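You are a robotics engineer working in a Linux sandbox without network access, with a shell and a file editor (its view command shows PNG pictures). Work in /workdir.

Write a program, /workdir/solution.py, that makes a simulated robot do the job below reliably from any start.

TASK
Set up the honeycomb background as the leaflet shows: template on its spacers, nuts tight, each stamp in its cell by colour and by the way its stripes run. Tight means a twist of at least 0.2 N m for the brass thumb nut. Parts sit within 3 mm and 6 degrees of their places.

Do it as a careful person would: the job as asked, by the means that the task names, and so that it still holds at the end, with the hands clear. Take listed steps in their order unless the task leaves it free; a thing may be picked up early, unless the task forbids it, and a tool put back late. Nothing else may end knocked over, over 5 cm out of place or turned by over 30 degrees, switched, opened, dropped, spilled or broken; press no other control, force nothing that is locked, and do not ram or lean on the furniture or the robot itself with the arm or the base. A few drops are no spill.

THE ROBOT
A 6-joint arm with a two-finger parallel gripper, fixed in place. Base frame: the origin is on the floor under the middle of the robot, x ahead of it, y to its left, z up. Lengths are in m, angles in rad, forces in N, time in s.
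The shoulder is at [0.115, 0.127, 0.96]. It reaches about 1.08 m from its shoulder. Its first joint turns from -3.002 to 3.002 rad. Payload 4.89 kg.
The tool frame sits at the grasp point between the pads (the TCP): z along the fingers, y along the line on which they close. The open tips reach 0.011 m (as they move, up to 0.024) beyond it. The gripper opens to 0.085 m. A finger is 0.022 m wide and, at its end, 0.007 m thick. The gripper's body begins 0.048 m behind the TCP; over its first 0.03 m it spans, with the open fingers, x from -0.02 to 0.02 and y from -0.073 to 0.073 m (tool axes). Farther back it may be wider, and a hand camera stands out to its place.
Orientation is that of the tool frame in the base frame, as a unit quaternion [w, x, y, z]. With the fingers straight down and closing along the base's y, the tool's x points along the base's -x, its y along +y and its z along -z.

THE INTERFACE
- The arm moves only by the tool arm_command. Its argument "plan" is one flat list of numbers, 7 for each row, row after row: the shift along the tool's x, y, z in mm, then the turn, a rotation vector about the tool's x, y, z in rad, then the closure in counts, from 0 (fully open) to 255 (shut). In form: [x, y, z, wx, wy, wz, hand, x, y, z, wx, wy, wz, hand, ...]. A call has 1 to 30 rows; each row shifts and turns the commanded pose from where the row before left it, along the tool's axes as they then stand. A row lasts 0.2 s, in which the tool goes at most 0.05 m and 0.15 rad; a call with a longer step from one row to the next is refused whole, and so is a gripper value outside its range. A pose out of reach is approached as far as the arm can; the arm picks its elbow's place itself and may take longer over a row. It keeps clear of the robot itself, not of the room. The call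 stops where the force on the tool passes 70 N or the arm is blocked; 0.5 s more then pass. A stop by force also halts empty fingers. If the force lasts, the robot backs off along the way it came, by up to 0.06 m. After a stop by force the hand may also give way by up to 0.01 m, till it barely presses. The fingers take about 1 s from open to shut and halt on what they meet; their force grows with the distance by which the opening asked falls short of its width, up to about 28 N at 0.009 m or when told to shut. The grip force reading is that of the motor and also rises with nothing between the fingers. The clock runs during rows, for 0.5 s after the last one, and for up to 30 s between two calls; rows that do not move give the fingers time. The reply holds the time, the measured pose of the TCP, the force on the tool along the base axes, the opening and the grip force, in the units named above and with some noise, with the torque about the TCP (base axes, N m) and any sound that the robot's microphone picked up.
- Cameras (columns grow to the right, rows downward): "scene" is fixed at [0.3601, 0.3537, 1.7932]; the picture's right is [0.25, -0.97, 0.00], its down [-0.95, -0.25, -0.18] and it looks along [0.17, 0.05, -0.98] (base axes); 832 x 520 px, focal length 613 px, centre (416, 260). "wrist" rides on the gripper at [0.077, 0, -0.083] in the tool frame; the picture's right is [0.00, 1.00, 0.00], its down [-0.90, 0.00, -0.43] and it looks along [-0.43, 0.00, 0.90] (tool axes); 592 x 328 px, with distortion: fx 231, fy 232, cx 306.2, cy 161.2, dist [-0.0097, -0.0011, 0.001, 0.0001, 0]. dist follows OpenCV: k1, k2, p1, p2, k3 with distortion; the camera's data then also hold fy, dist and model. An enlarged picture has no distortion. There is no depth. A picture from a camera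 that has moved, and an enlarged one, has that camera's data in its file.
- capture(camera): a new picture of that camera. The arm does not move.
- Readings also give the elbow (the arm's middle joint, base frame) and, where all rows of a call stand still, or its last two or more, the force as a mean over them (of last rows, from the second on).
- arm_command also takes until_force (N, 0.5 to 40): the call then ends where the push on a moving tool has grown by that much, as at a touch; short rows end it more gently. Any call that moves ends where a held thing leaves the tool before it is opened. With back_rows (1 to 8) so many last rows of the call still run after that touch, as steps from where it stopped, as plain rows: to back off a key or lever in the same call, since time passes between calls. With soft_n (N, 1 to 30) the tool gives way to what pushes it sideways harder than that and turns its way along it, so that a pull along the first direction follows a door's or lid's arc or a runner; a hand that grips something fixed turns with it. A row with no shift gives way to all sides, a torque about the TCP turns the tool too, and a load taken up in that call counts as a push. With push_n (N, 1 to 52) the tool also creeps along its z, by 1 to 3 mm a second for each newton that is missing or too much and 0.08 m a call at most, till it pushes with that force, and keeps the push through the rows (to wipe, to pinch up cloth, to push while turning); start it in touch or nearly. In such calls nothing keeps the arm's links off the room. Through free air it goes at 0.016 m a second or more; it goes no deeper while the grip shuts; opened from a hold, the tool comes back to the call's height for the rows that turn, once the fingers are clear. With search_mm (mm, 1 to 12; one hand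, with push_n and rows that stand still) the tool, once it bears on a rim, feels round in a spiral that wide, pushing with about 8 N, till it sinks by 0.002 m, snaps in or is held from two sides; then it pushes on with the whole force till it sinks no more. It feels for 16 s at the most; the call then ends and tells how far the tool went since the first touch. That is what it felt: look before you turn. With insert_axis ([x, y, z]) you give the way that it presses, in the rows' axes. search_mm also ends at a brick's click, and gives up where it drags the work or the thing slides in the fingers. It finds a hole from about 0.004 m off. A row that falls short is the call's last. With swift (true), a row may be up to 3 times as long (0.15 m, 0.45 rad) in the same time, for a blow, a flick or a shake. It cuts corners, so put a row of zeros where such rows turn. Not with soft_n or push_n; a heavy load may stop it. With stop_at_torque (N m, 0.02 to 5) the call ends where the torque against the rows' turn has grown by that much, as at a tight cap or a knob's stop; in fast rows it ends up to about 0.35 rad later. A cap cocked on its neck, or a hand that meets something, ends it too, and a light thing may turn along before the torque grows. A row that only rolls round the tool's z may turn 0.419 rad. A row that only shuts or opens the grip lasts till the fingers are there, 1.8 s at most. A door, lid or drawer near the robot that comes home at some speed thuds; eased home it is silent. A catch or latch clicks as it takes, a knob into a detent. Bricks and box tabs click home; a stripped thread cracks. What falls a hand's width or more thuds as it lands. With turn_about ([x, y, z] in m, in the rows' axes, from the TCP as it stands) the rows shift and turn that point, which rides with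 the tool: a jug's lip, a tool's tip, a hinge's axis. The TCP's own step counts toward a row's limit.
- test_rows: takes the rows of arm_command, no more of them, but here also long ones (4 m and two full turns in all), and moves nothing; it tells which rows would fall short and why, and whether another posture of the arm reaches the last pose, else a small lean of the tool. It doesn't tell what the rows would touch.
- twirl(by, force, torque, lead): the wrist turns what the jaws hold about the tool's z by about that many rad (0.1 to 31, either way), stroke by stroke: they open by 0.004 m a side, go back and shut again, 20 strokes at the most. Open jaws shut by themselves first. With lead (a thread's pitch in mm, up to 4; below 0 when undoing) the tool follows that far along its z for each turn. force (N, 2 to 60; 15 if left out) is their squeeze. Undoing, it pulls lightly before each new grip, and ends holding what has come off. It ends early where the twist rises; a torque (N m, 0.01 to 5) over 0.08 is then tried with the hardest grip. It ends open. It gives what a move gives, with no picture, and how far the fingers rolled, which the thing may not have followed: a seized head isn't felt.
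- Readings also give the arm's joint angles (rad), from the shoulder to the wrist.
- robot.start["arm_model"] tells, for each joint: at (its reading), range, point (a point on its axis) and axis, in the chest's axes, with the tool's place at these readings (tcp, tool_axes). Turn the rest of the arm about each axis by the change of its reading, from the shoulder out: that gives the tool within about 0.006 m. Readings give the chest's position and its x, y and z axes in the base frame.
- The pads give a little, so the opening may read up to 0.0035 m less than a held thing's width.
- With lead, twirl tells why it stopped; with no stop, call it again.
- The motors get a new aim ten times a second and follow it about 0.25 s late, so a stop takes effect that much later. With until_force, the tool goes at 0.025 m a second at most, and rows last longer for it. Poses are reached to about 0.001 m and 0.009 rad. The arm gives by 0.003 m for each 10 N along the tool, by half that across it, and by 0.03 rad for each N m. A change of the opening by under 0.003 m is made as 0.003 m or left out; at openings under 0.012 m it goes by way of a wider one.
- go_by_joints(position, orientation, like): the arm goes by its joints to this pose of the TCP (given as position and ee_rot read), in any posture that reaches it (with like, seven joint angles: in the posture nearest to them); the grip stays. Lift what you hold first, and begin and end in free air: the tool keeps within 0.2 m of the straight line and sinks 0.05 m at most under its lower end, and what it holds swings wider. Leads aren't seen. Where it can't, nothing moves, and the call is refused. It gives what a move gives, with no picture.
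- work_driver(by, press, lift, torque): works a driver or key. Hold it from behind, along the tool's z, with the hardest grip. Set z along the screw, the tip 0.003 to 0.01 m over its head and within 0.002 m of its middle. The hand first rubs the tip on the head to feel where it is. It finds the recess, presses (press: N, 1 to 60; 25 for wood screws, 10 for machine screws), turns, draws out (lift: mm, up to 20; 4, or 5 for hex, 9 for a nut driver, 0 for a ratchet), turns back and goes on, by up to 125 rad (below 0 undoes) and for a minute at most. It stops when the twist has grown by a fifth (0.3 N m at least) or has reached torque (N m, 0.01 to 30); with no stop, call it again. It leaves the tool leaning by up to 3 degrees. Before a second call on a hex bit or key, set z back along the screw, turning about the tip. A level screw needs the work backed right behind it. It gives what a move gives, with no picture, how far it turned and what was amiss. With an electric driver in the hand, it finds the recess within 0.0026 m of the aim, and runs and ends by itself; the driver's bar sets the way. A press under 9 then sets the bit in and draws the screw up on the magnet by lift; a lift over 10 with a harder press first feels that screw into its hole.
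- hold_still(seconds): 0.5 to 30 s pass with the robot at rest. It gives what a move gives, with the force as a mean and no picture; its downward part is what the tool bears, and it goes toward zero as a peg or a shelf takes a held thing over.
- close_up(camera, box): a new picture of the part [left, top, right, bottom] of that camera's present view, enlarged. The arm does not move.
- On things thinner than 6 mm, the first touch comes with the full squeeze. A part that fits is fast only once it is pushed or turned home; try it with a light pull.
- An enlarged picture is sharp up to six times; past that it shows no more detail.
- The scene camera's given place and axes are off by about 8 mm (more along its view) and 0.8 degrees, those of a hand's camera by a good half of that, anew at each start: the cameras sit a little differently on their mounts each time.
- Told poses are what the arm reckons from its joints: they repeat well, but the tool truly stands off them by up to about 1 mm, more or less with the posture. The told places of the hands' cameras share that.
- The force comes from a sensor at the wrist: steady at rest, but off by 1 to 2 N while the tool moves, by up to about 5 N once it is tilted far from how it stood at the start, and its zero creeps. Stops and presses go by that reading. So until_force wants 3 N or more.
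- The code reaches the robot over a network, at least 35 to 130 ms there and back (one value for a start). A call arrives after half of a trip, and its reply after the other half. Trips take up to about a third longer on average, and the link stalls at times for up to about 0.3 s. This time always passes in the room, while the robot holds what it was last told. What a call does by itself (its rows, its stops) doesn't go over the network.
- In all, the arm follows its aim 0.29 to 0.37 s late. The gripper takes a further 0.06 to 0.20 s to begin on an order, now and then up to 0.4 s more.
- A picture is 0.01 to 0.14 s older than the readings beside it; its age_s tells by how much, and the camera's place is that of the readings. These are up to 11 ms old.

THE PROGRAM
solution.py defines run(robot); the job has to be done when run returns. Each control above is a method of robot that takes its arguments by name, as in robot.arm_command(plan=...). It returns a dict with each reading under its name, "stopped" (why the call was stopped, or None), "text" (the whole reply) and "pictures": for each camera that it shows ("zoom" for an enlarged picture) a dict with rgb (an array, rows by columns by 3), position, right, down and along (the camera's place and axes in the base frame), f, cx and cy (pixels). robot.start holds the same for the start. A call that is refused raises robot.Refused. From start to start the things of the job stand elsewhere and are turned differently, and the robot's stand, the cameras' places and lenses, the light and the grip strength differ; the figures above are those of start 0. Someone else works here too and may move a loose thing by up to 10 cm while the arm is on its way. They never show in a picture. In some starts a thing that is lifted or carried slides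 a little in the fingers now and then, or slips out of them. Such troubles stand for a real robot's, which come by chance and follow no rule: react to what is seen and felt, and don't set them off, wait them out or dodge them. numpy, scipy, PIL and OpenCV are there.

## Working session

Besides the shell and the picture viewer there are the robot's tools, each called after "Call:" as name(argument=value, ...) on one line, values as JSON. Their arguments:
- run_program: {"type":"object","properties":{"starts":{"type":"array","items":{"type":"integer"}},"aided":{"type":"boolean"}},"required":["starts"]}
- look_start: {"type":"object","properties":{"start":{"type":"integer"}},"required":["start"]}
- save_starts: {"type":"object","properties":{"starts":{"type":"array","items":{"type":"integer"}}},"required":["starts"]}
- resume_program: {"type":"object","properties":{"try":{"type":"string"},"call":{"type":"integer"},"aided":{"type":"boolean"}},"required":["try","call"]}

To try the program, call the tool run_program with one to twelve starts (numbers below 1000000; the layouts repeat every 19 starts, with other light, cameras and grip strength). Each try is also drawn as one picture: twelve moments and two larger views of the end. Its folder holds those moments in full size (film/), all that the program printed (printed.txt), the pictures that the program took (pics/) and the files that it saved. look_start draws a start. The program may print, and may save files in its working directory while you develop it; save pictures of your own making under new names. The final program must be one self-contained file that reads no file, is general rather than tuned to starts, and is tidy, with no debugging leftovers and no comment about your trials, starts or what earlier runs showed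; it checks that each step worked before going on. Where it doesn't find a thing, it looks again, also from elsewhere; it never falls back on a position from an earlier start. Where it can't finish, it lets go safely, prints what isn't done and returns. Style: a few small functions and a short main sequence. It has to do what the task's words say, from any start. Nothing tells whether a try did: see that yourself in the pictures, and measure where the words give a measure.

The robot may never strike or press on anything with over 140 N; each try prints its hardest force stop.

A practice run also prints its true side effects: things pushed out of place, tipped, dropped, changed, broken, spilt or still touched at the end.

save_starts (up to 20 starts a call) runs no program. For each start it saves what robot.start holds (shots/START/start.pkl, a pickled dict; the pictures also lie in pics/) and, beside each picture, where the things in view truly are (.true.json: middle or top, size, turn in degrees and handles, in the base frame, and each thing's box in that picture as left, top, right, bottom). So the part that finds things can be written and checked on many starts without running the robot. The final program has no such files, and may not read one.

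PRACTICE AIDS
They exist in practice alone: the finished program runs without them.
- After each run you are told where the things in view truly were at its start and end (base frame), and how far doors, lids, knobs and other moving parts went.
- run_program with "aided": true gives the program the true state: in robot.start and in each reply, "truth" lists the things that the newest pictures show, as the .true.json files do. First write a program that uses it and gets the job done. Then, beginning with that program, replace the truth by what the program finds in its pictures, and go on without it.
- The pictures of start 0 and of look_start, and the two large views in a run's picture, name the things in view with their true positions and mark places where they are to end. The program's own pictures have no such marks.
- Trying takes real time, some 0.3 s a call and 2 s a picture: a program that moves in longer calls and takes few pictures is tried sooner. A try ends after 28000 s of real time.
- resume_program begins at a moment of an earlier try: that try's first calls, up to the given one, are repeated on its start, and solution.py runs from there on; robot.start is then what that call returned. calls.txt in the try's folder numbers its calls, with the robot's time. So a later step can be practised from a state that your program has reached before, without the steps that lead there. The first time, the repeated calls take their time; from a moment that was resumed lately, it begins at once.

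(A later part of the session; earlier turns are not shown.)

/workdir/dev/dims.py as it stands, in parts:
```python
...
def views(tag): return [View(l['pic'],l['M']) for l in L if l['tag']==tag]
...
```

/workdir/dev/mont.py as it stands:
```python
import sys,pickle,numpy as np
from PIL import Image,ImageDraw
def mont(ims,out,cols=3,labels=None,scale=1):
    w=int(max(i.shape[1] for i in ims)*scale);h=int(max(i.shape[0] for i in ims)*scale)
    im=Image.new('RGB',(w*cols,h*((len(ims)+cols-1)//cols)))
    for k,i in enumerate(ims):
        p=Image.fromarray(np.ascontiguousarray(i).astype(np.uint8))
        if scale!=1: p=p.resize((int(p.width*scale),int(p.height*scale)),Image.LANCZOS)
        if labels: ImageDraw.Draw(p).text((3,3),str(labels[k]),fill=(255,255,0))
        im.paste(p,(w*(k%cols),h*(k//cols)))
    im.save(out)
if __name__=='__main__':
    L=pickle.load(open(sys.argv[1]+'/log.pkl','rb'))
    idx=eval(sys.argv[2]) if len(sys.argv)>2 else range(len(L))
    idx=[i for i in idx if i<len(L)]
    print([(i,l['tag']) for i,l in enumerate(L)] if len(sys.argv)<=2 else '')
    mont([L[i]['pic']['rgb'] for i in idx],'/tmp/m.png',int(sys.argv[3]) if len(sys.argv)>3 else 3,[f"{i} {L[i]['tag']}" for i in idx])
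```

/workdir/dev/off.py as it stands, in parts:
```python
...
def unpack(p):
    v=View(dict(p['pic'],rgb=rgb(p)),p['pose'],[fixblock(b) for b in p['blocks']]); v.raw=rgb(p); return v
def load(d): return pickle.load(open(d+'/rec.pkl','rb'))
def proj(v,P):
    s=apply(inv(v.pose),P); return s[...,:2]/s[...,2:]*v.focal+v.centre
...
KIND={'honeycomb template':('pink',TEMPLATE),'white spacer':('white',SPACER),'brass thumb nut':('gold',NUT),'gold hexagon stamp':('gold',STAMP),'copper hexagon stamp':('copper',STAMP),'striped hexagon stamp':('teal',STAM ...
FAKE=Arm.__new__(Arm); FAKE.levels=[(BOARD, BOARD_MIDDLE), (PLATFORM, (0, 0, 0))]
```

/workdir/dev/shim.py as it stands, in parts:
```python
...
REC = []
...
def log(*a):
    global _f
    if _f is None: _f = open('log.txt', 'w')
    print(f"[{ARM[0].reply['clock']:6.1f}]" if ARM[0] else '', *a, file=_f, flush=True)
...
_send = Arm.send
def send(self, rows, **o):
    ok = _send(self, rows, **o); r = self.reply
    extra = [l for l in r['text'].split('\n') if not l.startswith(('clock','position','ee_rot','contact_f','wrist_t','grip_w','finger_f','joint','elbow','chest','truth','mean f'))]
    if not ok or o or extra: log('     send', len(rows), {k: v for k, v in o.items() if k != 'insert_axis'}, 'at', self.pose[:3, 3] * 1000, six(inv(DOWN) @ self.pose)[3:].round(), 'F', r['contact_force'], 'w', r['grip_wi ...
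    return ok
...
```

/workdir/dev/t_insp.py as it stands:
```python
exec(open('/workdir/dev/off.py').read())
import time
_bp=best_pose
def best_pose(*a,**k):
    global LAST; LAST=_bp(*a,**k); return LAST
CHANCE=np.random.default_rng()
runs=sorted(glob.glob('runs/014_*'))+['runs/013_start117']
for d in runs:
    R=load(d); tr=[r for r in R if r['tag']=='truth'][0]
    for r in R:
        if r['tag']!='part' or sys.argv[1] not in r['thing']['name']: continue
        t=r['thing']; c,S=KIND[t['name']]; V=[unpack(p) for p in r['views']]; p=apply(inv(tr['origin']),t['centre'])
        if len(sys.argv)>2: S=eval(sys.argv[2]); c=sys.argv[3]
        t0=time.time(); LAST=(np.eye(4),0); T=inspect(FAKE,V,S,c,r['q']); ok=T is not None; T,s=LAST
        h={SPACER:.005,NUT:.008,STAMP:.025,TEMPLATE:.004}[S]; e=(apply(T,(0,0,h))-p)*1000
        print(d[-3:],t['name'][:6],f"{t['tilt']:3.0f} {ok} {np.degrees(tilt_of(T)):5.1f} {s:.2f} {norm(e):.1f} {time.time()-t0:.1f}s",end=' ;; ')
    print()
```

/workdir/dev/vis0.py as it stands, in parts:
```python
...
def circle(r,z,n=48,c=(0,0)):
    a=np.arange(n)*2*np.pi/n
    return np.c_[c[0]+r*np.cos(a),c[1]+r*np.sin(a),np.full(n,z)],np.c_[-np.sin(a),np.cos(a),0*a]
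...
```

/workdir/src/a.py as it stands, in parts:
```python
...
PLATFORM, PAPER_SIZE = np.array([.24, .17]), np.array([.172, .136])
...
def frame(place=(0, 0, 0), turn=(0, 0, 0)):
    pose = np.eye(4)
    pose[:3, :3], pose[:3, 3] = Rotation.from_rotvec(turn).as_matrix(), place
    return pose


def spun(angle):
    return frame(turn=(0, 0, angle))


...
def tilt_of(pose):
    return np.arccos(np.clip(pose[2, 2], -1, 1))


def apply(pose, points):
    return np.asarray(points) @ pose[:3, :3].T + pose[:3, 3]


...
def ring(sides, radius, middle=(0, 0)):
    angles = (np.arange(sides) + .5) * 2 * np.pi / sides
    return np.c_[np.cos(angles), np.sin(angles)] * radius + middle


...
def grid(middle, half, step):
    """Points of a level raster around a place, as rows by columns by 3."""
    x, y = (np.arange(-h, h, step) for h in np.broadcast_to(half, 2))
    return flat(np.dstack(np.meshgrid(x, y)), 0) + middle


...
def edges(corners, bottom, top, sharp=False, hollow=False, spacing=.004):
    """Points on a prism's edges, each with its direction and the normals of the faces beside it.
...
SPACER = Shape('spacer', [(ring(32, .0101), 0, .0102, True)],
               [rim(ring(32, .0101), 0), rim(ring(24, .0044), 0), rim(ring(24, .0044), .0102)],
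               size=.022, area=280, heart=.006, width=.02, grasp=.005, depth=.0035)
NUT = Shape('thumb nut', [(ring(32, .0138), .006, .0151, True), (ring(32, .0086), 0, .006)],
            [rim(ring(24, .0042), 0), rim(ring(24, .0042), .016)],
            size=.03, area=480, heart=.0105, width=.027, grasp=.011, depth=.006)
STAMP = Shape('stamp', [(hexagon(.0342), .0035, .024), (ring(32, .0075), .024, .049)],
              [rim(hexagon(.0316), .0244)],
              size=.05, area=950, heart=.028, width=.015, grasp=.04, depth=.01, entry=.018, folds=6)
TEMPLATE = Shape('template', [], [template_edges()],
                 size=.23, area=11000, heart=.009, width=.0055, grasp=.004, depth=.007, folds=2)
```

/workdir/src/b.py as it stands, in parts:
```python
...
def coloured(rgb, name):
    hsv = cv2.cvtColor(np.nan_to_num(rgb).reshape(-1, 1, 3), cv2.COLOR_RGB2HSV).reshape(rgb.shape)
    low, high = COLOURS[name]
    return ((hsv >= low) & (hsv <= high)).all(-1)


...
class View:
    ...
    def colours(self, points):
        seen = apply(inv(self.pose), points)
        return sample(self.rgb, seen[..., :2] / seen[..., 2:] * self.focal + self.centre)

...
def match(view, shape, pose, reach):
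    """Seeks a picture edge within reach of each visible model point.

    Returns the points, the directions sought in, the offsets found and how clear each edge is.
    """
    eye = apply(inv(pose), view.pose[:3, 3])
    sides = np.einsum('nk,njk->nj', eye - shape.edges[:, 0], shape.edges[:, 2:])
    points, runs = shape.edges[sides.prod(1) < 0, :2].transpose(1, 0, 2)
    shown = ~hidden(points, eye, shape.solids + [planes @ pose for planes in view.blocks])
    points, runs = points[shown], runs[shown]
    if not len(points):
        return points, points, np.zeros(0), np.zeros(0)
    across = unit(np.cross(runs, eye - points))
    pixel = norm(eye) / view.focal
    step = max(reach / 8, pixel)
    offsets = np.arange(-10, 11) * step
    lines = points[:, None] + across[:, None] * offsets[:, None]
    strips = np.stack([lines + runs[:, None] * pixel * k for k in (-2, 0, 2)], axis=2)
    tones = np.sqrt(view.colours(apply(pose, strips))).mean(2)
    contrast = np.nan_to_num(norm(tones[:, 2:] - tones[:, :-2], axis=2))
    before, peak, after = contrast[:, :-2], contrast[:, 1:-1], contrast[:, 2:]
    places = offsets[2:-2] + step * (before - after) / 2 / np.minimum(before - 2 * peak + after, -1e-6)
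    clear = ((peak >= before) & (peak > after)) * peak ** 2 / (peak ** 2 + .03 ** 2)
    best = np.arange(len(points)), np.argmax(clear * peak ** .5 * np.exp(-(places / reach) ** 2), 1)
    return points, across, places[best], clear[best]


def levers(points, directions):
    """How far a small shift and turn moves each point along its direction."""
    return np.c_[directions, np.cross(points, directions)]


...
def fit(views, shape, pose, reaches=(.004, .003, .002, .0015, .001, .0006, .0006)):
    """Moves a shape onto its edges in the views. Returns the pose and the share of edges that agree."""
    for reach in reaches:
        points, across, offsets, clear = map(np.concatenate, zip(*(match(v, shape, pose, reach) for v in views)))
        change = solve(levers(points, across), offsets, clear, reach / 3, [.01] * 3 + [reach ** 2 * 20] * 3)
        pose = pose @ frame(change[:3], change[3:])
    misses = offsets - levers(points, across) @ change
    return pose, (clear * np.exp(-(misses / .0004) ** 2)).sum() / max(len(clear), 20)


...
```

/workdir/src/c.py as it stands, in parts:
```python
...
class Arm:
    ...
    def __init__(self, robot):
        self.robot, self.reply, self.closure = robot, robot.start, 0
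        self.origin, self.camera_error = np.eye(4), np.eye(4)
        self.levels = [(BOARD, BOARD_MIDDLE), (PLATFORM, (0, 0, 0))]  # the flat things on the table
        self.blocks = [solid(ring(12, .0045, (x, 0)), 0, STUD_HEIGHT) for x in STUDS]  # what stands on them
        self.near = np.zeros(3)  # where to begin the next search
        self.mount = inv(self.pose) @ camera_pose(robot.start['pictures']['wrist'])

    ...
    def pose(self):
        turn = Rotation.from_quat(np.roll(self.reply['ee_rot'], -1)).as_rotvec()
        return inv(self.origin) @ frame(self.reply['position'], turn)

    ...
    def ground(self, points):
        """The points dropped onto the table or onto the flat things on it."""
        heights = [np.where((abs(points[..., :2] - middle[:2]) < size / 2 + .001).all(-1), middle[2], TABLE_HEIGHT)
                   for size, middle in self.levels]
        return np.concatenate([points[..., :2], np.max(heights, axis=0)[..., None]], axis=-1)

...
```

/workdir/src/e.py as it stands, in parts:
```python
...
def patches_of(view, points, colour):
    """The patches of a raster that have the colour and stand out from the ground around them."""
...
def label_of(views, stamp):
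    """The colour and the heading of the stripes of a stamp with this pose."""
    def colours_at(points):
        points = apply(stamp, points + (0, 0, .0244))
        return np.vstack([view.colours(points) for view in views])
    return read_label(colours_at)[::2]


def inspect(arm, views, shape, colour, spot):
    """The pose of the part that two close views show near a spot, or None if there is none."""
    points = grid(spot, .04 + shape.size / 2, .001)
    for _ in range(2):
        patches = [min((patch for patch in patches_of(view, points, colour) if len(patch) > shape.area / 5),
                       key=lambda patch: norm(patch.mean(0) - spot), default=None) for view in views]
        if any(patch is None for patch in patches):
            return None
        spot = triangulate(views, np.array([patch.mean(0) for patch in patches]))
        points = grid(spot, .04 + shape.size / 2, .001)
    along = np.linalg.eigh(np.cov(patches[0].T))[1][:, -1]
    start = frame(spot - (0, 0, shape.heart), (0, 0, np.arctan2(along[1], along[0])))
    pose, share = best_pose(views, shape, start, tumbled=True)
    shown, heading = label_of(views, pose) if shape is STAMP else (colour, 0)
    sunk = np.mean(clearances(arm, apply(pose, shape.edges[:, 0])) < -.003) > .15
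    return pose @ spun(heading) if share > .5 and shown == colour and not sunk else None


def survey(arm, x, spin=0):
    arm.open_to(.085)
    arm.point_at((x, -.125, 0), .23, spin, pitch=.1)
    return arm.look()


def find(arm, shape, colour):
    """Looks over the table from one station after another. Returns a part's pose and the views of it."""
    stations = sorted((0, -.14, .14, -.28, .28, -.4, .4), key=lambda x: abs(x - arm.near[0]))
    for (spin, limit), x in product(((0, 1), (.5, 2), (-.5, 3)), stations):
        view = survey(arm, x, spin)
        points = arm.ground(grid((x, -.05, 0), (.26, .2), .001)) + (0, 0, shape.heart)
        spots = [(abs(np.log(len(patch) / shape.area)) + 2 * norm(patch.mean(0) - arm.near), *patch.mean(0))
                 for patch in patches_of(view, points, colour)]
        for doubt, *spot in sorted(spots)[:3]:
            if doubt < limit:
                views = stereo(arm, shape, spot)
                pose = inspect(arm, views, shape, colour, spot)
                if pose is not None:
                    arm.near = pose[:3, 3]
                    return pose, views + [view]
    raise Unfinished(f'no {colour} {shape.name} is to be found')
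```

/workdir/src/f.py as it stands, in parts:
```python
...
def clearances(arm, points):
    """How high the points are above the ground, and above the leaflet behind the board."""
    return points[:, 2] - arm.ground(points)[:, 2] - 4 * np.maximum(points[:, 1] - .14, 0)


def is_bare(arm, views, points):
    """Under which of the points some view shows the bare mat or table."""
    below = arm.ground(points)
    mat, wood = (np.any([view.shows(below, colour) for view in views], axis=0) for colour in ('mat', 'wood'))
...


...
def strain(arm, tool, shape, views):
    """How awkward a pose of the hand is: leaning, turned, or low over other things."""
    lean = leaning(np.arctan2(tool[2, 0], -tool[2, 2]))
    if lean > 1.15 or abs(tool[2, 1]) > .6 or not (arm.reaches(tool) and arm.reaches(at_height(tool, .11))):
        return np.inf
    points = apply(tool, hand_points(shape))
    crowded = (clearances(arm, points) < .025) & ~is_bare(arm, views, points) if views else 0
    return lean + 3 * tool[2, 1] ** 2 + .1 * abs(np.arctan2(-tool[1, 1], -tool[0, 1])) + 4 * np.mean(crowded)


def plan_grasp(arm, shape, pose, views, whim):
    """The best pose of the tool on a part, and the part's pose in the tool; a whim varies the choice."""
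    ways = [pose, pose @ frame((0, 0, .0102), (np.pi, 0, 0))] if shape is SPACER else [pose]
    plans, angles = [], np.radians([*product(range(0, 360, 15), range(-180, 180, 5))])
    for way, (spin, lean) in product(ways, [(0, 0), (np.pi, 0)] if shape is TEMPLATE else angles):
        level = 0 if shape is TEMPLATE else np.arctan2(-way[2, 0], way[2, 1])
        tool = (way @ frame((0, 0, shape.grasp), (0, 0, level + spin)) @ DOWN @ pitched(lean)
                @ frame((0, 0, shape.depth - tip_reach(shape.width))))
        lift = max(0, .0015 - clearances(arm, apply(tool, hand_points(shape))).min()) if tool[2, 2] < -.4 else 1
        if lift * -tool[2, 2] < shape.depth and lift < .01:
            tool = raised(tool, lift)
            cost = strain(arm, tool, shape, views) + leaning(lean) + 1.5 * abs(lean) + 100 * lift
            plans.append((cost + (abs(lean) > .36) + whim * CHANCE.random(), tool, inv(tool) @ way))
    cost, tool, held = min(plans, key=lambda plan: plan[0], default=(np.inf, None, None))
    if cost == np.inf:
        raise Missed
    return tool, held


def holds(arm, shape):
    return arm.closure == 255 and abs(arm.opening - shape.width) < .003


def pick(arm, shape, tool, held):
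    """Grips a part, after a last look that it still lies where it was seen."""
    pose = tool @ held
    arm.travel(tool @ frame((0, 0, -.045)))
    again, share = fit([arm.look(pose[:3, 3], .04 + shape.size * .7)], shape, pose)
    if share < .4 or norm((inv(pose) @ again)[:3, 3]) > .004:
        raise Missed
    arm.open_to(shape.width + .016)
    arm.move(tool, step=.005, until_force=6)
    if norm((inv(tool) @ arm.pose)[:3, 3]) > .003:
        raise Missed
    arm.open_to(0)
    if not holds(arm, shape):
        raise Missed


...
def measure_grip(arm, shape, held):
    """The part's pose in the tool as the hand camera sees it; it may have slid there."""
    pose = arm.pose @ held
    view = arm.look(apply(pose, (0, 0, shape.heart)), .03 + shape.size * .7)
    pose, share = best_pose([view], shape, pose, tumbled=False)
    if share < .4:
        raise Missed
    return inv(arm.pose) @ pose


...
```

View /workdir/runs/015_start2/film.png

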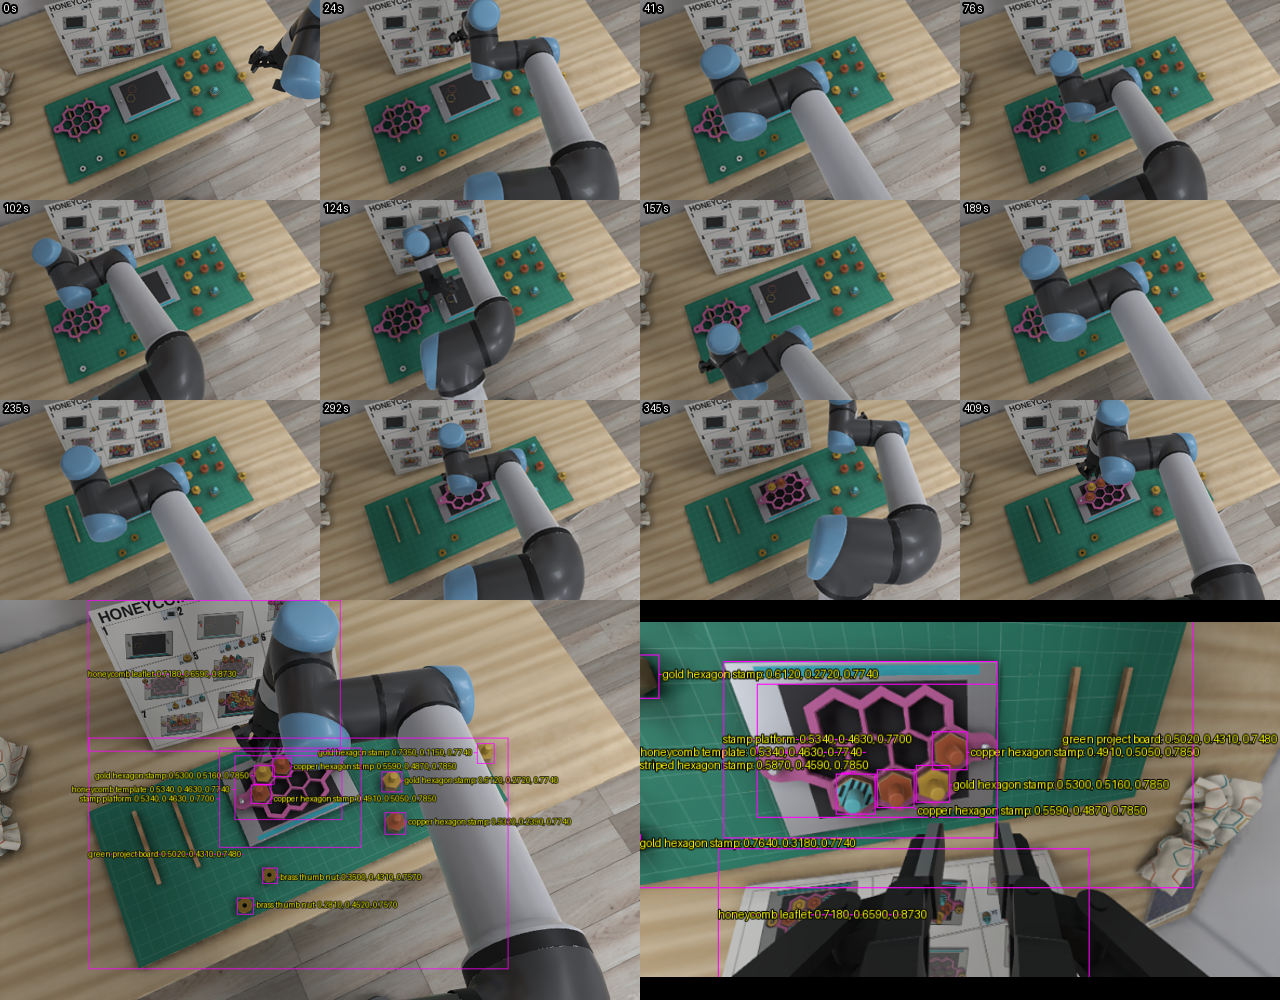

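```bash
cd /workdir; python - <<'E'
b=open('src/b.py').read()
b=b.replace('''    misses = offsets - levers(points, across) @ change
    return pose, (clear * np.exp(-(misses / .0004) ** 2)).sum() / max(len(clear), 20)
''','''    agreeing = clear * np.exp(-((offsets - levers(points, across) @ change) / .0004) ** 2)
    facing = (across @ pose[:2, :3].T @ ring(12, 1).T) ** 4
    return pose, (agreeing @ facing / (facing.sum(0) + 1)).min()
''').replace('''    """Moves a shape onto its edges in the views. Returns the pose and the share of edges that agree."""''','''    """Moves a shape onto its edges in the views.

    Returns the pose and the share of edges that agree, counted in the direction where it is least.
    """''')
open('src/b.py','w').write(b)
E
cat > dev/t_refit.py <<'E'
exec(open('/workdir/dev/off.py').read())
SH={s.name:s for s in (SPACER,NUT,STAMP,TEMPLATE)}
R=load(sys.argv[1]); L={r['n']:r for r in R if r['tag']=='look'}
for r in R:
    if r['tag']!='fit': continue
    V=[unpack(L[n]['view']) for n in r['ns']]; S=SH[r['shape']]
    T,s=best_pose(V,S,r['start'],len(V)==2) if r['who']=='best' else fit(V,S,r['start'])
    print(r['who'],r['ns'],S.name,f"{r['share']:.2f} -> {s:.2f}",(T[:3,3]*1000).round(),round(np.degrees(tilt_of(T))))
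E
export OMP_NUM_THREADS=1; python dev/t_refit.py runs/015_start2 > /tmp/o1 & (python dev/t_insp.py nut; python dev/t_insp.py spacer; python dev/t_insp.py stamp; python dev/t_insp.py templ )  > /tmp/o2; wait; cat /tmp/o1; sed 's/[0-9]\{3\} \(copper\|stripe\|gold h\|white\|brass\)//g' /tmp/o2
```

```text
best [13, 14] spacer 0.69 -> 0.23 [-84.  54.   9.] 99
pick [15] spacer 0.79 -> 0.04 [-72.  68.  60.] 84
best [17, 18] spacer 0.48 -> 0.06 [-94. -45.  -7.] 70
best [19, 20] spacer 0.97 -> 0.95 [-257. -170.  -11.] 0
pick [21] spacer 0.96 -> 0.93 [-258. -170.  -11.] 1
best [22] spacer 0.82 -> 0.74 [-100.   -0.   41.] 1
seated [23, 24] spacer 0.76 -> 0.67 [-100.   -0.   -0.] 1
best [26, 27] spacer 0.72 -> 0.58 [-26.  88.  26.] 117
best [29, 30] spacer 0.71 -> 0.17 [-87.  75.  -2.] 81
pick [31] spacer 0.79 -> 0.03 [-77.  61.  53.] 76
best [33, 34] spacer 0.79 -> 0.34 [-100.  -94.   26.] 65
pick [35] spacer 0.22 -> 0.19 [ -92. -100.   -5.] 81
best [37, 38] spacer 0.83 -> 0.49 [-103.  -95.   28.] 109
pick [39] spacer 0.32 -> 0.25 [-89. -75.  25.] 85
best [41, 42] spacer 0.67 -> 0.38 [ -42. -276.  -10.] 78
best [43, 44] spacer 0.97 -> 0.95 [-325. -179.  -11.] 0
pick [45] spacer 0.97 -> 0.93 [-325. -179.  -11.] 1
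best [46] spacer 0.83 -> 0.79 [101.   0.  41.] 0
seated [47, 48] spacer 0.78 -> 0.70 [100.  -0.  -0.] 1
best [50, 51] template 0.85 -> 0.80 [-265.   -0.   -2.] 0
pick [52] template 0.86 -> 0.79 [-265.   -0.   -3.] 0
best [53] template 0.80 -> 0.71 [ 0.  0. 43.] 0
seated [54, 55] template 0.82 -> 0.75 [ 1. -0. 10.] 0
seated [56, 57] template 0.80 -> 0.76 [ 1.  0. 10.] 0
best [62, 63] stamp 0.77 -> 0.75 [190. -10. -11.] 0
pick [64] stamp 0.88 -> 0.83 [190. -10. -11.] 0
best [65] stamp 0.94 -> 0.88 [-40.  34.  28.] 1
seated [66, 67] stamp 0.67 -> 0.60 [-40.  35.   0.] 1
best [69, 70] stamp 0.80 -> 0.73 [190.  60. -11.] 0
pick [71] stamp 0.90 -> 0.87 [190.  60. -11.] 0
best [72] stamp 0.91 -> 0.84 [ 0. 34. 29.] 1
seated [73, 74] stamp 0.71 -> 0.66 [ 1. 35.  0.] 1
best [76, 77] stamp 0.48 -> 0.39 [-24. -90.  -4.] 105
best [79, 80] stamp 0.54 -> 0.30 [ 22. -99.  16.] 77
best [81, 82] stamp 0.86 -> 0.82 [340.  60. -12.] 0
pick [83] stamp 0.95 -> 0.92 [340.  60. -11.] 0
best [84] stamp 0.94 -> 0.89 [39. 34. 32.] 1
seated [85, 86] stamp 0.79 -> 0.74 [40. 35. -0.] 0
best [88, 89] stamp 0.77 -> 0.71 [329. -25. -11.] 0
pick [90] stamp 0.91 -> 0.87 [329. -25. -11.] 0
best [91] stamp 0.91 -> 0.82 [-60.   0.  30.] 1
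seated [92, 93] stamp 0.74 -> 0.70 [-61.  -1.   0.] 0
    0 True   0.5 0.80 0.6 0.5s ;;    90 True  88.6 0.75 1.0 2.4s ;; 
   47 True  46.1 0.77 1.4 1.2s ;;     0 True   1.2 0.74 1.2 0.5s ;; 
   14 True  12.8 0.80 0.9 0.5s ;;     0 True   0.8 0.75 1.2 0.5s ;; 
   12 True  11.8 0.78 0.8 0.5s ;;     0 True   0.1 0.77 1.4 0.5s ;; 
    0 True   0.2 0.81 1.0 0.5s ;;    53 True  52.8 0.78 1.5 0.5s ;; 
    0 True   0.2 0.81 0.2 0.5s ;;    90 True  88.8 0.72 0.6 3.8s ;; 
   48 True  47.4 0.83 1.8 0.5s ;;     0 True   0.3 0.78 1.4 0.5s ;; 
   90 True  89.2 0.60 0.9 2.4s ;;     0 True   0.2 0.75 0.9 0.5s ;; 
    0 True   0.4 0.94 0.4 0.6s ;;     0 True   0.2 0.93 0.4 0.7s ;; 
    0 True   0.7 0.76 0.8 0.6s ;;     0 True   0.3 0.89 1.2 0.6s ;; 
   90 True  90.9 0.75 1.0 2.3s ;;     0 True   0.5 0.89 0.8 0.6s ;; 
    0 True   0.4 0.94 0.8 0.6s ;;     0 True   0.5 0.92 1.4 0.6s ;; 
    0 True   0.5 0.90 0.8 0.6s ;;     0 True   0.3 0.86 0.5 0.5s ;; 
   90 True  89.1 0.76 0.6 2.2s ;;     0 True   0.9 0.84 0.8 0.6s ;; 
    0 True   0.6 0.85 1.2 0.6s ;;    31 True  31.7 0.69 0.8 0.6s ;; 
   90 True  89.4 0.78 1.5 1.1s ;;     0 True   0.3 0.84 1.3 0.6s ;; 
   0 True   0.3 0.73 0.8 0.7s ;;    0 True   0.4 0.78 0.6 0.7s ;;    0 True   0.2 0.84 0.8 0.7s ;;    0 True   0.1 0.72 1.0 0.7s ;;    0 True   0.2 0.70 0.9 0.7s ;;    0 True   0.3 0.82 0.8 0.7s ;; 
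   0 True   0.1 0.64 0.5 0.7s ;;    0 True   0.1 0.65 1.3 0.8s ;;    0 True   0.2 0.75 0.9 0.8s ;;    0 True   0.1 0.67 0.4 0.7s ;;    0 True   0.1 0.75 0.7 0.7s ;;    0 True   0.9 0.50 0.7 10.1s ;; 
   0 True   0.3 0.74 1.1 0.7s ;;   22 True  21.6 0.71 1.0 0.7s ;;    0 True   0.4 0.86 1.1 0.7s ;;    0 True   0.3 0.73 0.8 0.7s ;;    0 True   0.4 0.76 0.9 0.7s ;;    0 True   0.4 0.64 1.0 0.7s ;; 
   0 True   0.3 0.77 1.7 0.7s ;;    0 True   0.4 0.74 1.0 0.8s ;;    0 True   0.4 0.85 1.1 0.8s ;;    0 True   0.4 0.81 0.9 0.7s ;;    0 True   0.2 0.76 1.7 0.7s ;;   19 True  18.6 0.69 1.8 0.7s ;; 
   0 True   0.2 0.74 0.8 0.7s ;;   20 True  20.2 0.66 0.9 0.7s ;;    0 True   0.3 0.83 0.4 0.7s ;;    0 True   0.2 0.81 0.5 0.7s ;;    0 True   1.2 0.59 0.7 0.7s ;; 
   0 True   0.3 0.69 0.3 0.7s ;;    0 True   0.6 0.57 0.9 0.7s ;;    0 True   0.0 0.79 1.6 0.8s ;;    0 True   0.2 0.76 1.0 0.7s ;;    0 True   0.2 0.73 0.7 0.7s ;; 
   0 True   0.7 0.71 1.2 0.7s ;;    0 True   0.2 0.77 1.3 0.7s ;;    0 True   0.2 0.80 1.3 0.7s ;;   22 True  21.3 0.58 1.7 0.7s ;; 
   0 True   0.4 0.73 1.5 0.7s ;;    0 True   0.4 0.77 1.6 0.7s ;;    0 True   0.2 0.81 0.7 0.7s ;;    0 True   0.2 0.78 1.2 0.7s ;;    0 True   0.3 0.77 1.3 0.7s ;;    0 True   0.7 0.59 1.4 0.7s ;; 
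114 honeyc   0 True   0.5 0.62 0.5 1.3s ;; 
118 honeyc   0 True   0.6 0.56 1.1 1.3s ;; 
124 honeyc   0 True   0.3 0.70 1.1 1.4s ;; 
125 honeyc   0 True   0.2 0.78 1.2 1.3s ;; 
126 honeyc   0 True   0.3 0.68 0.5 1.4s ;; 
127 honeyc   0 True   0.3 0.78 0.9 1.3s ;; 
131 honeyc   0 True   0.3 0.70 0.5 1.3s ;; 
117 honeyc   0 True   0.5 0.66 2.0 1.3s ;; 
```

```bash
cd /workdir; export OMP_NUM_THREADS=1; cat >> dev/off.py <<'E'
SH={s.name:s for s in (SPACER,NUT,STAMP,TEMPLATE)}
def overlay(v,S,T,k=2,half=None):
    im=cv2.resize(v.raw,None,fx=k,fy=k,interpolation=cv2.INTER_CUBIC); P,N,dd,cc=match(v,S,T,.0006)
    for u,a,b in zip(proj(v,apply(T,P)),dd,cc): cv2.circle(im,tuple(((u+.5)*k).astype(int).tolist()),1,(0,0,255) if b*np.exp(-(a/.0004)**2)>.5 else (255,0,0),-1)
    if half:
        c=(proj(v,apply(T,(0,0,S.heart)))*k).astype(int); im=np.pad(im,((2000,2000),(2000,2000),(0,0)))[2000+c[1]-half:2000+c[1]+half,2000+c[0]-half:2000+c[0]+half]
    return im
E
cat > /tmp/t.py <<'E'
exec(open('/workdir/dev/off.py').read())
R=load('runs/015_start2'); L={r['n']:r for r in R if r['tag']=='look'}; ims=[]
for r in R:
    if r['tag']=='fit' and r['ns'] in ([26,27],[37,38]):
        V=[unpack(L[n]['view']) for n in r['ns']]; T,s=best_pose(V,SPACER,r['start'],True); print(s,T[:3,3]); ims+=[overlay(v,SPACER,T,2,150) for v in V]
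R=load('runs/014_start118'); tr=[r for r in R if r['tag']=='truth'][0]
r=[r for r in R if r['tag']=='part' and 'gold h' in r['thing']['name']][-1]; V=[unpack(p) for p in r['views']]
T=inspect(FAKE,V,STAMP,'gold',r['q']); T=T if T is not None else frame(r['p']-(0,0,.025)); ims+=[overlay(v,STAMP,T,2,150) for v in V]
R=load('runs/015_start2')
for r in R:
    if r['tag']=='fit' and r['ns'] in ([22],[23,24],[65],[66,67]):
        ims+=[overlay(unpack(L[n]['view']),SH[r['shape']],r['pose'],2 if len(r['ns'])==2 else 1,150) for n in r['ns']]
mont(ims,'/tmp/m.png',4)
E
python /tmp/t.py
```

```text
0.5660568821231189 [-0.03  0.09  0.03]
0.3762015357102593 [-0.09 -0.07  0.  ]
```

View /tmp/m.png

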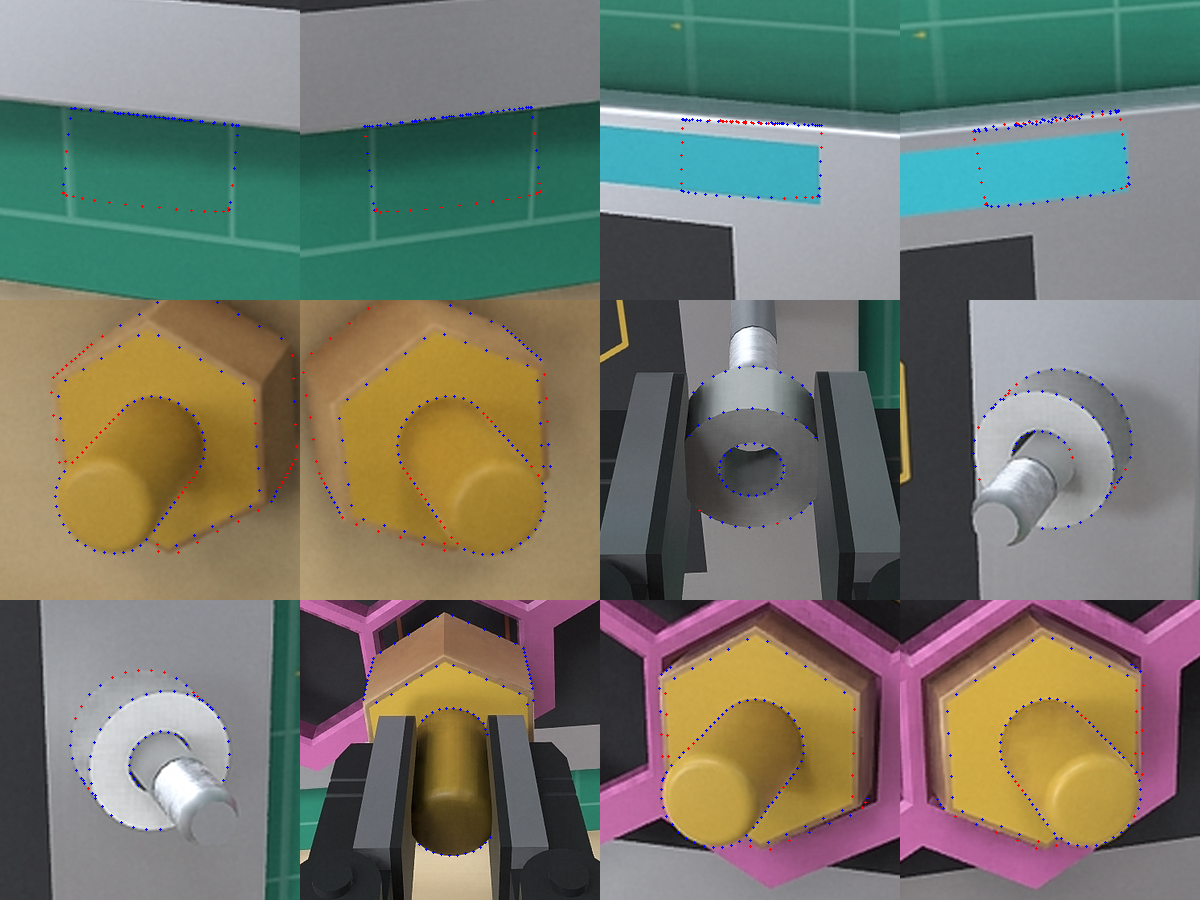

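```bash
cd /workdir; python - <<'E'
e=open('src/e.py').read()
i=e.index("    shown, heading = label_of(views, pose) if"); j=e.index("def survey")
e=e[:i]+'''    shown, heading = label_of(views, pose) if shape is STAMP else (colour, 0)
    sunk = np.mean(clearances(arm, apply(pose, shape.edges[:, 0])) < -.003)
    body = apply(pose, .8 * shape.edges[:, 0] + (0, 0, .2 * shape.heart))
    filled = min(coloured(view.colours(body), colour).mean() for view in views)
    return pose @ spun(heading) if share > .45 and shown == colour and sunk < .15 and filled > .2 else None


'''+e[j:]
i=e.index("        points = arm.ground(grid((x, -.05"); j=e.index("        for doubt, *spot")
e=e[:i]+'''        points = arm.ground(grid((x, -.05, 0), (.26, .19), .001)) + (0, 0, shape.heart)
        spots = [(doubt_of(arm, shape, patch), *patch.mean(0)) for patch in patches_of(view, points, colour)]
'''+e[j:]
e=e.replace('''def find(arm''','''def doubt_of(arm, shape, patch):
    """How unlike the part a patch is, by its size and its place; the platform has many patches of its own."""
    middle = patch.mean(0)
    on_platform = (abs(middle[:2]) < PLATFORM / 2 + .02).all()
    return abs(np.log(len(patch) / shape.area)) + norm((middle - arm.near)[:2]) * (15 if on_platform else 1.5)


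def find(arm''')
open('src/e.py','w').write(e)
b=open('src/b.py').read().replace(".03 ** 2",".025 ** 2"); open('src/b.py','w').write(b)
c=open('src/c.py').read().replace("self.near = np.zeros(3)","self.near = np.array([0, -.2, 0])"); open('src/c.py','w').write(c)
a=open('src/a.py').read().replace("width=.0055","width=.006"); open('src/a.py','w').write(a)
f=open('src/f.py').read()
f=f.replace("abs(arm.opening - shape.width) < .003","abs(arm.opening - shape.width) < .0035").replace("if share < .4 or norm((inv(pose) @ again)","if share < .35 or norm((inv(pose) @ again)").replace("    if share < .4:\n","    if share < .35:\n")
f=f.replace('''    plans, angles = [], np.radians([*product(range(0, 360, 15), range(-180, 180, 5))])
    for way, (spin, lean) in product(ways, [(0, 0), (np.pi, 0)] if shape is TEMPLATE else angles):
''','''    spins, plans = range(0, 360, 180 if shape is TEMPLATE else 15), []
    for way, spin, lean in product(ways, np.radians(spins), np.radians(range(-180, 180, 5))):
''').replace("& ~is_bare(arm, views, points) if views else 0","& ~is_bare(arm, views, points) if views and shape is not TEMPLATE else 0")
open('src/f.py','w').write(f)
s=open('dev/shim.py').read()
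s=s.replace('''    ok = _send(self, rows, **o); r = self.reply
''','''    before = self.origin @ self.pose; ok = _send(self, rows, **o); r = self.reply
    REC.append(dict(tag='send', rows=np.array(rows, float), o=o, before=before, after=self.origin @ self.pose, stopped=r['stopped'], text=r['text'] if not ok else '', who=traceback.extract_stack()[-3].name, clock=r['clock']))
''').replace("if not ok or o or extra:","if not ok or extra or 'search_mm' in o:")
open('dev/shim.py','w').write(s)
E
cat > /tmp/t.py <<'E'
exec(open('/workdir/dev/off.py').read())
import collections; out=collections.defaultdict(list)
for d in sorted(glob.glob('runs/014_*'))+['runs/013_start117']:
    R=load(d)
    for r in R:
        if r['tag']!='part': continue
        t=r['thing']; c,S=KIND[t['name']]
        if S is STAMP and c=='copper' and t['tilt']<3: continue
        V=[unpack(p) for p in r['views']]; T=inspect(FAKE,V,S,c,r['q'])
        if T is None: print('NONE',d,t['name']); continue
        body=apply(T,.8*S.edges[:,0]+(0,0,.2*S.heart)); out[t['name']].append((min(coloured(v.colours(body),c).mean() for v in V),fit(V,S,T)[1]))
for k,v in out.items(): print(k,np.sort(np.array(v)[:,0])[:8],np.sort(np.array(v)[:,1])[:5])
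E
OMP_NUM_THREADS=1 python /tmp/t.py; cat src/*.py dev/shim.py > solution.py
```

```text
white spacer [0.86 0.87 0.87 0.89 0.89 0.9  0.91 0.92] [0.68 0.76 0.76 0.79 0.83]
honeycomb template [0.48 0.48 0.48 0.49 0.49 0.5  0.51 0.51] [0.56 0.63 0.67 0.68 0.7 ]
brass thumb nut [0.82 0.83 0.83 0.84 0.84 0.9  0.9  0.93] [0.61 0.73 0.74 0.75 0.75]
striped hexagon stamp [0.89 0.89 0.9  0.9  0.9  0.9  0.9  0.91] [0.69 0.74 0.76 0.77 0.77]
gold hexagon stamp [0.79 0.93 0.94 0.94 0.95 0.95 0.95 0.96] [0.52 0.6  0.62 0.63 0.65]
copper hexagon stamp [0.87 0.98] [0.68 0.73]
```

```bash
cd /workdir; sed -i 's/filled > .2 else/filled > .35 else/' src/e.py; cat src/*.py dev/shim.py > solution.py
```

```text
(no output)
```

Call:
run_program(starts=[3,7], aided=true)

```text
start 3: the program ran to its end; ended at 572 s after 341 calls; force stops 0; side effects: none; picture: runs/016_start3/film.png
truly, at the start (base frame, m): honeycomb template middle [0.346, 0.863, 0.761], turned -45.0 degrees; white spacer middle [0.142, 0.75, 0.749], turned 142.0 degrees; white spacer middle [0.231, 0.776, 0.754], turned 70.0 degrees; gold hexagon stamp middle [0.661, 0.534, 0.774], turned -40.0 degrees; copper hexagon stamp middle [0.694, 0.605, 0.774], turned 20.0 degrees; striped hexagon stamp middle [0.665, 0.431, 0.774], turned -45.0 degrees; copper hexagon stamp middle [0.714, 0.481, 0.774], turned -33.0 degrees; gold hexagon stamp middle [0.764, 0.53, 0.774], turned -49.0 degrees; gold hexagon stamp middle [0.852, 0.354, 0.765], turned -104.0 degrees; copper hexagon stamp middle [0.776, 0.405, 0.774], turned 62.0 degrees; striped hexagon stamp middle [0.817, 0.477, 0.774], turned -45.0 degrees; copper hexagon stamp middle [0.561, 0.402, 0.774], turned -136.0 degrees; gold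 hexagon stamp middle [0.63, 0.484, 0.774], turned 130.0 degrees; brass thumb nut middle [0.231, 0.661, 0.753], turned -40.0 degrees; brass thumb nut middle [0.366, 0.616, 0.757], turned 123.0 degrees; green project board middle [0.502, 0.643, 0.748], turned -45.0 degrees
truly, at the end (base frame, m): honeycomb template middle [0.346, 0.863, 0.761], turned -45.0 degrees; gold hexagon stamp middle [0.661, 0.534, 0.774], turned -40.0 degrees; copper hexagon stamp middle [0.694, 0.605, 0.774], turned 20.0 degrees; striped hexagon stamp middle [0.665, 0.431, 0.774], turned -45.0 degrees; copper hexagon stamp middle [0.714, 0.481, 0.774], turned -33.0 degrees; gold hexagon stamp middle [0.764, 0.53, 0.774], turned -49.0 degrees; gold hexagon stamp middle [0.852, 0.354, 0.765], turned -104.0 degrees; copper hexagon stamp middle [0.776, 0.405, 0.774], turned 62.0 degrees; striped hexagon stamp middle [0.817, 0.477, 0.774], turned -45.0 degrees; copper hexagon stamp middle [0.561, 0.402, 0.774], turned -136.0 degrees; gold hexagon stamp middle [0.63, 0.484, 0.774], turned 130.0 degrees; brass thumb nut middle [0.231, 0.661, 0.753], turned -40.0 degrees; napkin middle [0.297, 1.231, 0.767], its own corners [[0.15, 1.234, 0.785], [0.274, 1.165, 0.74], [0.429, 1.228, 0.748], [0.414, 1.328, 0.755]], 23% lying open
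Not done: spacers, template, nuts, stamps (the white spacer does not go into its place).

start 7: the program ran to its end; ended at 1186 s after 430 calls; force stops 0; side effects: none; picture: runs/016_start7/film.png
truly, at the start (base frame, m): honeycomb template middle [0.488, 0.721, 0.761], turned -45.0 degrees; white spacer middle [0.334, 0.601, 0.754], turned -38.0 degrees; white spacer middle [0.412, 0.596, 0.754], turned -7.0 degrees; gold hexagon stamp middle [0.783, 0.411, 0.774], turned 38.0 degrees; copper hexagon stamp middle [0.852, 0.442, 0.774], turned -54.0 degrees; striped hexagon stamp middle [0.806, 0.29, 0.774], turned -45.0 degrees; copper hexagon stamp middle [0.873, 0.327, 0.774], turned 124.0 degrees; gold hexagon stamp middle [0.905, 0.389, 0.774], turned -49.0 degrees; gold hexagon stamp middle [0.945, 0.196, 0.765], turned 125.0 degrees; copper hexagon stamp middle [0.909, 0.286, 0.774], turned -54.0 degrees; striped hexagon stamp middle [0.958, 0.336, 0.774], turned -45.0 degrees; copper hexagon stamp middle [0.739, 0.268, 0.774], turned -170.0 degrees; gold hexagon stamp middle [0.759, 0.331, 0.774], turned -46.0 degrees; brass thumb nut middle [0.428, 0.532, 0.757], turned -104.0 degrees; brass thumb nut middle [0.456, 0.462, 0.757], turned 142.0 degrees
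truly, at the end (base frame, m): honeycomb template middle [0.675, 0.534, 0.774], turned -45.0 degrees; white spacer middle [0.746, 0.463, 0.765], turned -47.0 degrees; gold hexagon stamp middle [0.671, 0.587, 0.785], turned 14.0 degrees; copper hexagon stamp middle [0.7, 0.558, 0.785], turned -45.0 degrees; striped hexagon stamp middle [0.728, 0.531, 0.785], turned 15.0 degrees; copper hexagon stamp middle [0.633, 0.576, 0.785], turned 136.0 degrees; gold hexagon stamp middle [0.69, 0.52, 0.785], turned -46.0 degrees; gold hexagon stamp middle [0.945, 0.196, 0.765], turned 125.0 degrees; copper hexagon stamp middle [0.718, 0.492, 0.785], turned -45.0 degrees; striped hexagon stamp middle [0.741, 0.347, 0.766], turned -91.0 degrees; copper hexagon stamp middle [0.754, 0.302, 0.766], turned 147.0 degrees; gold hexagon stamp middle [0.661, 0.548, 0.785], turned -46.0 degrees; brass thumb nut middle [0.604, 0.605, 0.786], turned -105.0 degrees; brass thumb nut middle [0.746, 0.463, 0.786], turned 158.0 degrees; stamp platform middle [0.675, 0.534, 0.77], turned -45.0 degrees; green project board middle [0.643, 0.502, 0.748], turned -45.0 degrees
Not done: stamps (the teal stamp does not go into its place).
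```

```bash
cd /workdir; cut -c1-230 runs/016_start3/log.txt | head -70; ls runs/016_start3
```

```text
[  21.1]   calibrate [-0.8  0.7 -1.9  0.7 -9.3  0.9] [ 8.  -1.   2.6  0.   0.  -5.2] 0.98
[  23.2]   read_leaflet [('gold', -60), ('copper', 60), ('teal', 60), ('copper', 0), ('gold', 0), ('gold', -60), ('copper', -60), ('teal', 0), ('copper', -60), ('gold', -60)]
[  23.2] install > ===== white spacer [-100.    0.    0.]
[  26.5]   survey (12, 0, 0)
[  29.2]   survey (13, -0.14, 0)
[  34.6]   best_pose [14, 15] 0.95 at [-285.1 -142.6  -11.2] tilt 0.4
[  34.6]   plan_grasp tool [-285.1 -142.8   14.4] [  2.  -6. 145.] held [ 0.   0.  25.6] lean 0
[  38.3]    fit pick [16] 0.93 off [  0.2  -0.3   0.1  -3.1   3.1 -14. ] at [-285.4 -142.7  -11. ]
[  44.5]   pick w 0.0195 err [ 0.3  0.9  0.7 -6.1 -5.8  0.6]
[  49.0]   best_pose [17] 0.75 at [-99.   -0.2  43.3] tilt 0.3 off [ -0.4  -0.2   0.2   2.   -5.8 -75.2]
[  52.8]      send 11 {'until_force': 5} at [-99.5  -0.6  42.4] [   0.   -0. -111.] F [0.2, 0.1, 0.7] w 0.0195 stopped in row 8: the force on the tool changed by as much as was aske []
[  54.0]      send 6 {'until_force': 7} at [-99.6  -0.7  42.4] [   1.   -2. -111.] F [0.3, -0.2, 0.4] w 0.0195 stopped in row 3: the force on the tool changed by as much as was aske []
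[  55.1]      send 6 {'until_force': 7} at [-99.6  -0.7  42.4] [   1.   -2. -111.] F [0.4, 0.4, 0.1] w 0.0195 stopped in row 3: the force on the tool changed by as much as was aske []
[  56.3]      send 6 {'until_force': 7} at [-99.6  -0.7  42.4] [   1.   -2. -111.] F [0.7, 0.3, 0.3] w 0.0195 stopped in row 3: the force on the tool changed by as much as was aske []
[  56.3]   lower True foot [ 0.3 -0.2 17. ]
[  63.1]    fit seated [18, 19] 0.67 off [-0.2  0.7 -0.2  8.8  1.9 15.7] at [-100.2    0.7   -0.2]
[  63.1]   seated True
[  63.1] install > ===== white spacer [100.   0.   0.]
[  67.4]   survey (20, -0.28, 0)
[  72.5]   best_pose [21, 22] 0.75 at [-329.  -229.   -10.4] tilt 89.4
[  72.5]   plan_grasp tool [-328.4 -234.1    7.6] [ -33. -533. -122.] held [-4.1 -0.  23.2] lean 60
[  76.8]    fit pick [23] 0.6 off [  0.3   0.2   0.    4.1 -13.2   1.3] at [-330.1 -218.9  -10.6]
[  82.7]   pick w 0.0185 err [-1.1 -0.2 -0.4 -1.5  2.7 -0.3]
[  94.0]   set_down near [-328. -166.  -11.]
[  99.4]   survey (24, -0.28, 0)
[ 104.3]   best_pose [25, 26] 0.95 at [-329.1 -166.3  -11.1] tilt 0.3
[ 104.3]   plan_grasp tool [-329.  -166.5   14.4] [-1. -5. 53.] held [ 0.  -0.  25.5] lean 0
[ 107.9]    fit pick [27] 0.93 off [ 0.1 -0.1  0.  -0.5  5.5 -6.1] at [-329.2 -166.4  -11.1]
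[ 113.8]   pick w 0.0189 err [ 0.  -0.   0.2  1.   0.8 -0.9]
[ 117.8]      send 15 {} at [ -2.5 -40.5  69.1] [-5.  2. 24.] F [0.7, 0.2, 0.0] w 0.0 stopped in row 10: the held thing left the tool; the commanded pose is []
[ 117.8]   MISSED in carry line 704 w 0.0
[ 117.8]   MISSED in insert line 704 w 0.0
[ 124.7]   survey (28, 0, 0)
[ 127.5]   survey (29, -0.14, 0)
[ 130.9]   survey (30, 0.14, 0)
[ 135.0]   survey (31, -0.28, 0)
[ 139.7]   survey (32, 0.28, 0)
[ 145.1]   survey (33, -0.4, 0)
[ 151.2]   survey (34, 0.4, 0)
[ 155.3]   survey (35, 0, 0.5)
[ 158.0]   survey (36, -0.14, 0.5)
[ 162.5]   best_pose [37, 38] 0.23 at [102.8  -5.1  33.2] tilt 118.1
[ 174.8]   survey (39, 0.14, 0.5)
[ 178.8]   best_pose [40, 41] 0.55 at [  27.9 -107.3   24.7] tilt 75.5
[ 192.6]   best_pose [42, 43] 0.25 at [ 23.4 -76.8  -1.9] tilt 98.8
[ 214.8]   survey (46, -0.28, 0.5)
[ 216.2]      send 13 {} at [-374.3  -56.   192.4] [ 108. -145. -314.] F [0.5, -0.5, 0.1] w 0.0848  ['out of reach, approached as far as the arm can: row 3 (row 3: joint 3 at its end (1 is at the shoulder); short by 0.011 m and 0.
[ 218.0]      send 10 {} at [-468.    23.1  133. ] [-185. -545. -170.] F [0.6, -0.3, -0.8] w 0.0848  ['out of reach, approached as far as the arm can: row 5 (row 5: joint 3 at its end (1 is at the shoulder); short by 0.022 m and 0
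[ 218.0]   best_pose [47, 48] 0.54 at [-536.3  105.9  -11. ] tilt 43.6
[ 218.0]   MISSED in plan_grasp line 672 w 0.0848
[ 232.8]   survey (49, -0.4, 0)
[ 234.2]      send 12 {} at [-450.3  -89.8  193.8] [  84. -280.   33.] F [0.5, -0.2, -0.2] w 0.0848  ['out of reach, approached as far as the arm can: row 3 (row 3: joint 3 at its end (1 is at the shoulder); short by 0.026 m and 0
[ 235.7]      send 9 {} at [-483.1  -11.2  147.9] [-120. -508.  -44.] F [0.5, -0.1, -0.5] w 0.0848  ['out of reach, approached as far as the arm can: row 3 (row 3: joint 3 at its end (1 is at the shoulder); short by 0.012 m and 0.
[ 235.7]   best_pose [50, 51] 0.44 at [-539.5  151.1  -16.7] tilt 137.9
[ 249.2]   survey (52, -0.28, 0)
[ 252.0]   survey (53, -0.14, 0)
[ 254.7]   survey (54, 0, 0)
[ 257.4]   survey (55, 0.14, 0)
[ 260.1]   survey (56, 0.28, 0)
[ 262.6]   survey (57, 0.4, 0)
[ 268.7]   survey (58, -0.4, 0.5)
[ 269.9]      send 14 {} at [-457.8 -110.9  208.3] [ 110. -212. -386.] F [0.4, -0.2, -0.2] w 0.0848  ['out of reach, approached as far as the arm can: row 2 (row 2: joint 3 at its end (1 is at the shoulder); short by 0.009 m and 0
[ 270.9]      send 11 {} at [-464.2 -103.7  202.9] [  89. -240. -375.] F [-0.3, -0.7, 0.0] w 0.0848  ['out of reach, approached as far as the arm can: row 1 (row 1: joint 3 at its end (1 is at the shoulder); short by 0.025 m and 0
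[ 270.9]   best_pose [59, 60] 0.46 at [-634.3  126.5   -7.4] tilt 45.2
[ 270.9]   MISSED in plan_grasp line 672 w 0.0848
[ 286.0]   survey (61, -0.4, 0)
[ 288.6]   survey (62, -0.28, 0)
[ 291.3]   survey (63, -0.14, 0)
[ 294.0]   survey (64, 0, 0)
[ 296.7]   survey (65, 0.14, 0)
calls.txt
film
film.png
log.txt
pics
printed.txt
rec.pkl
solution.py
```

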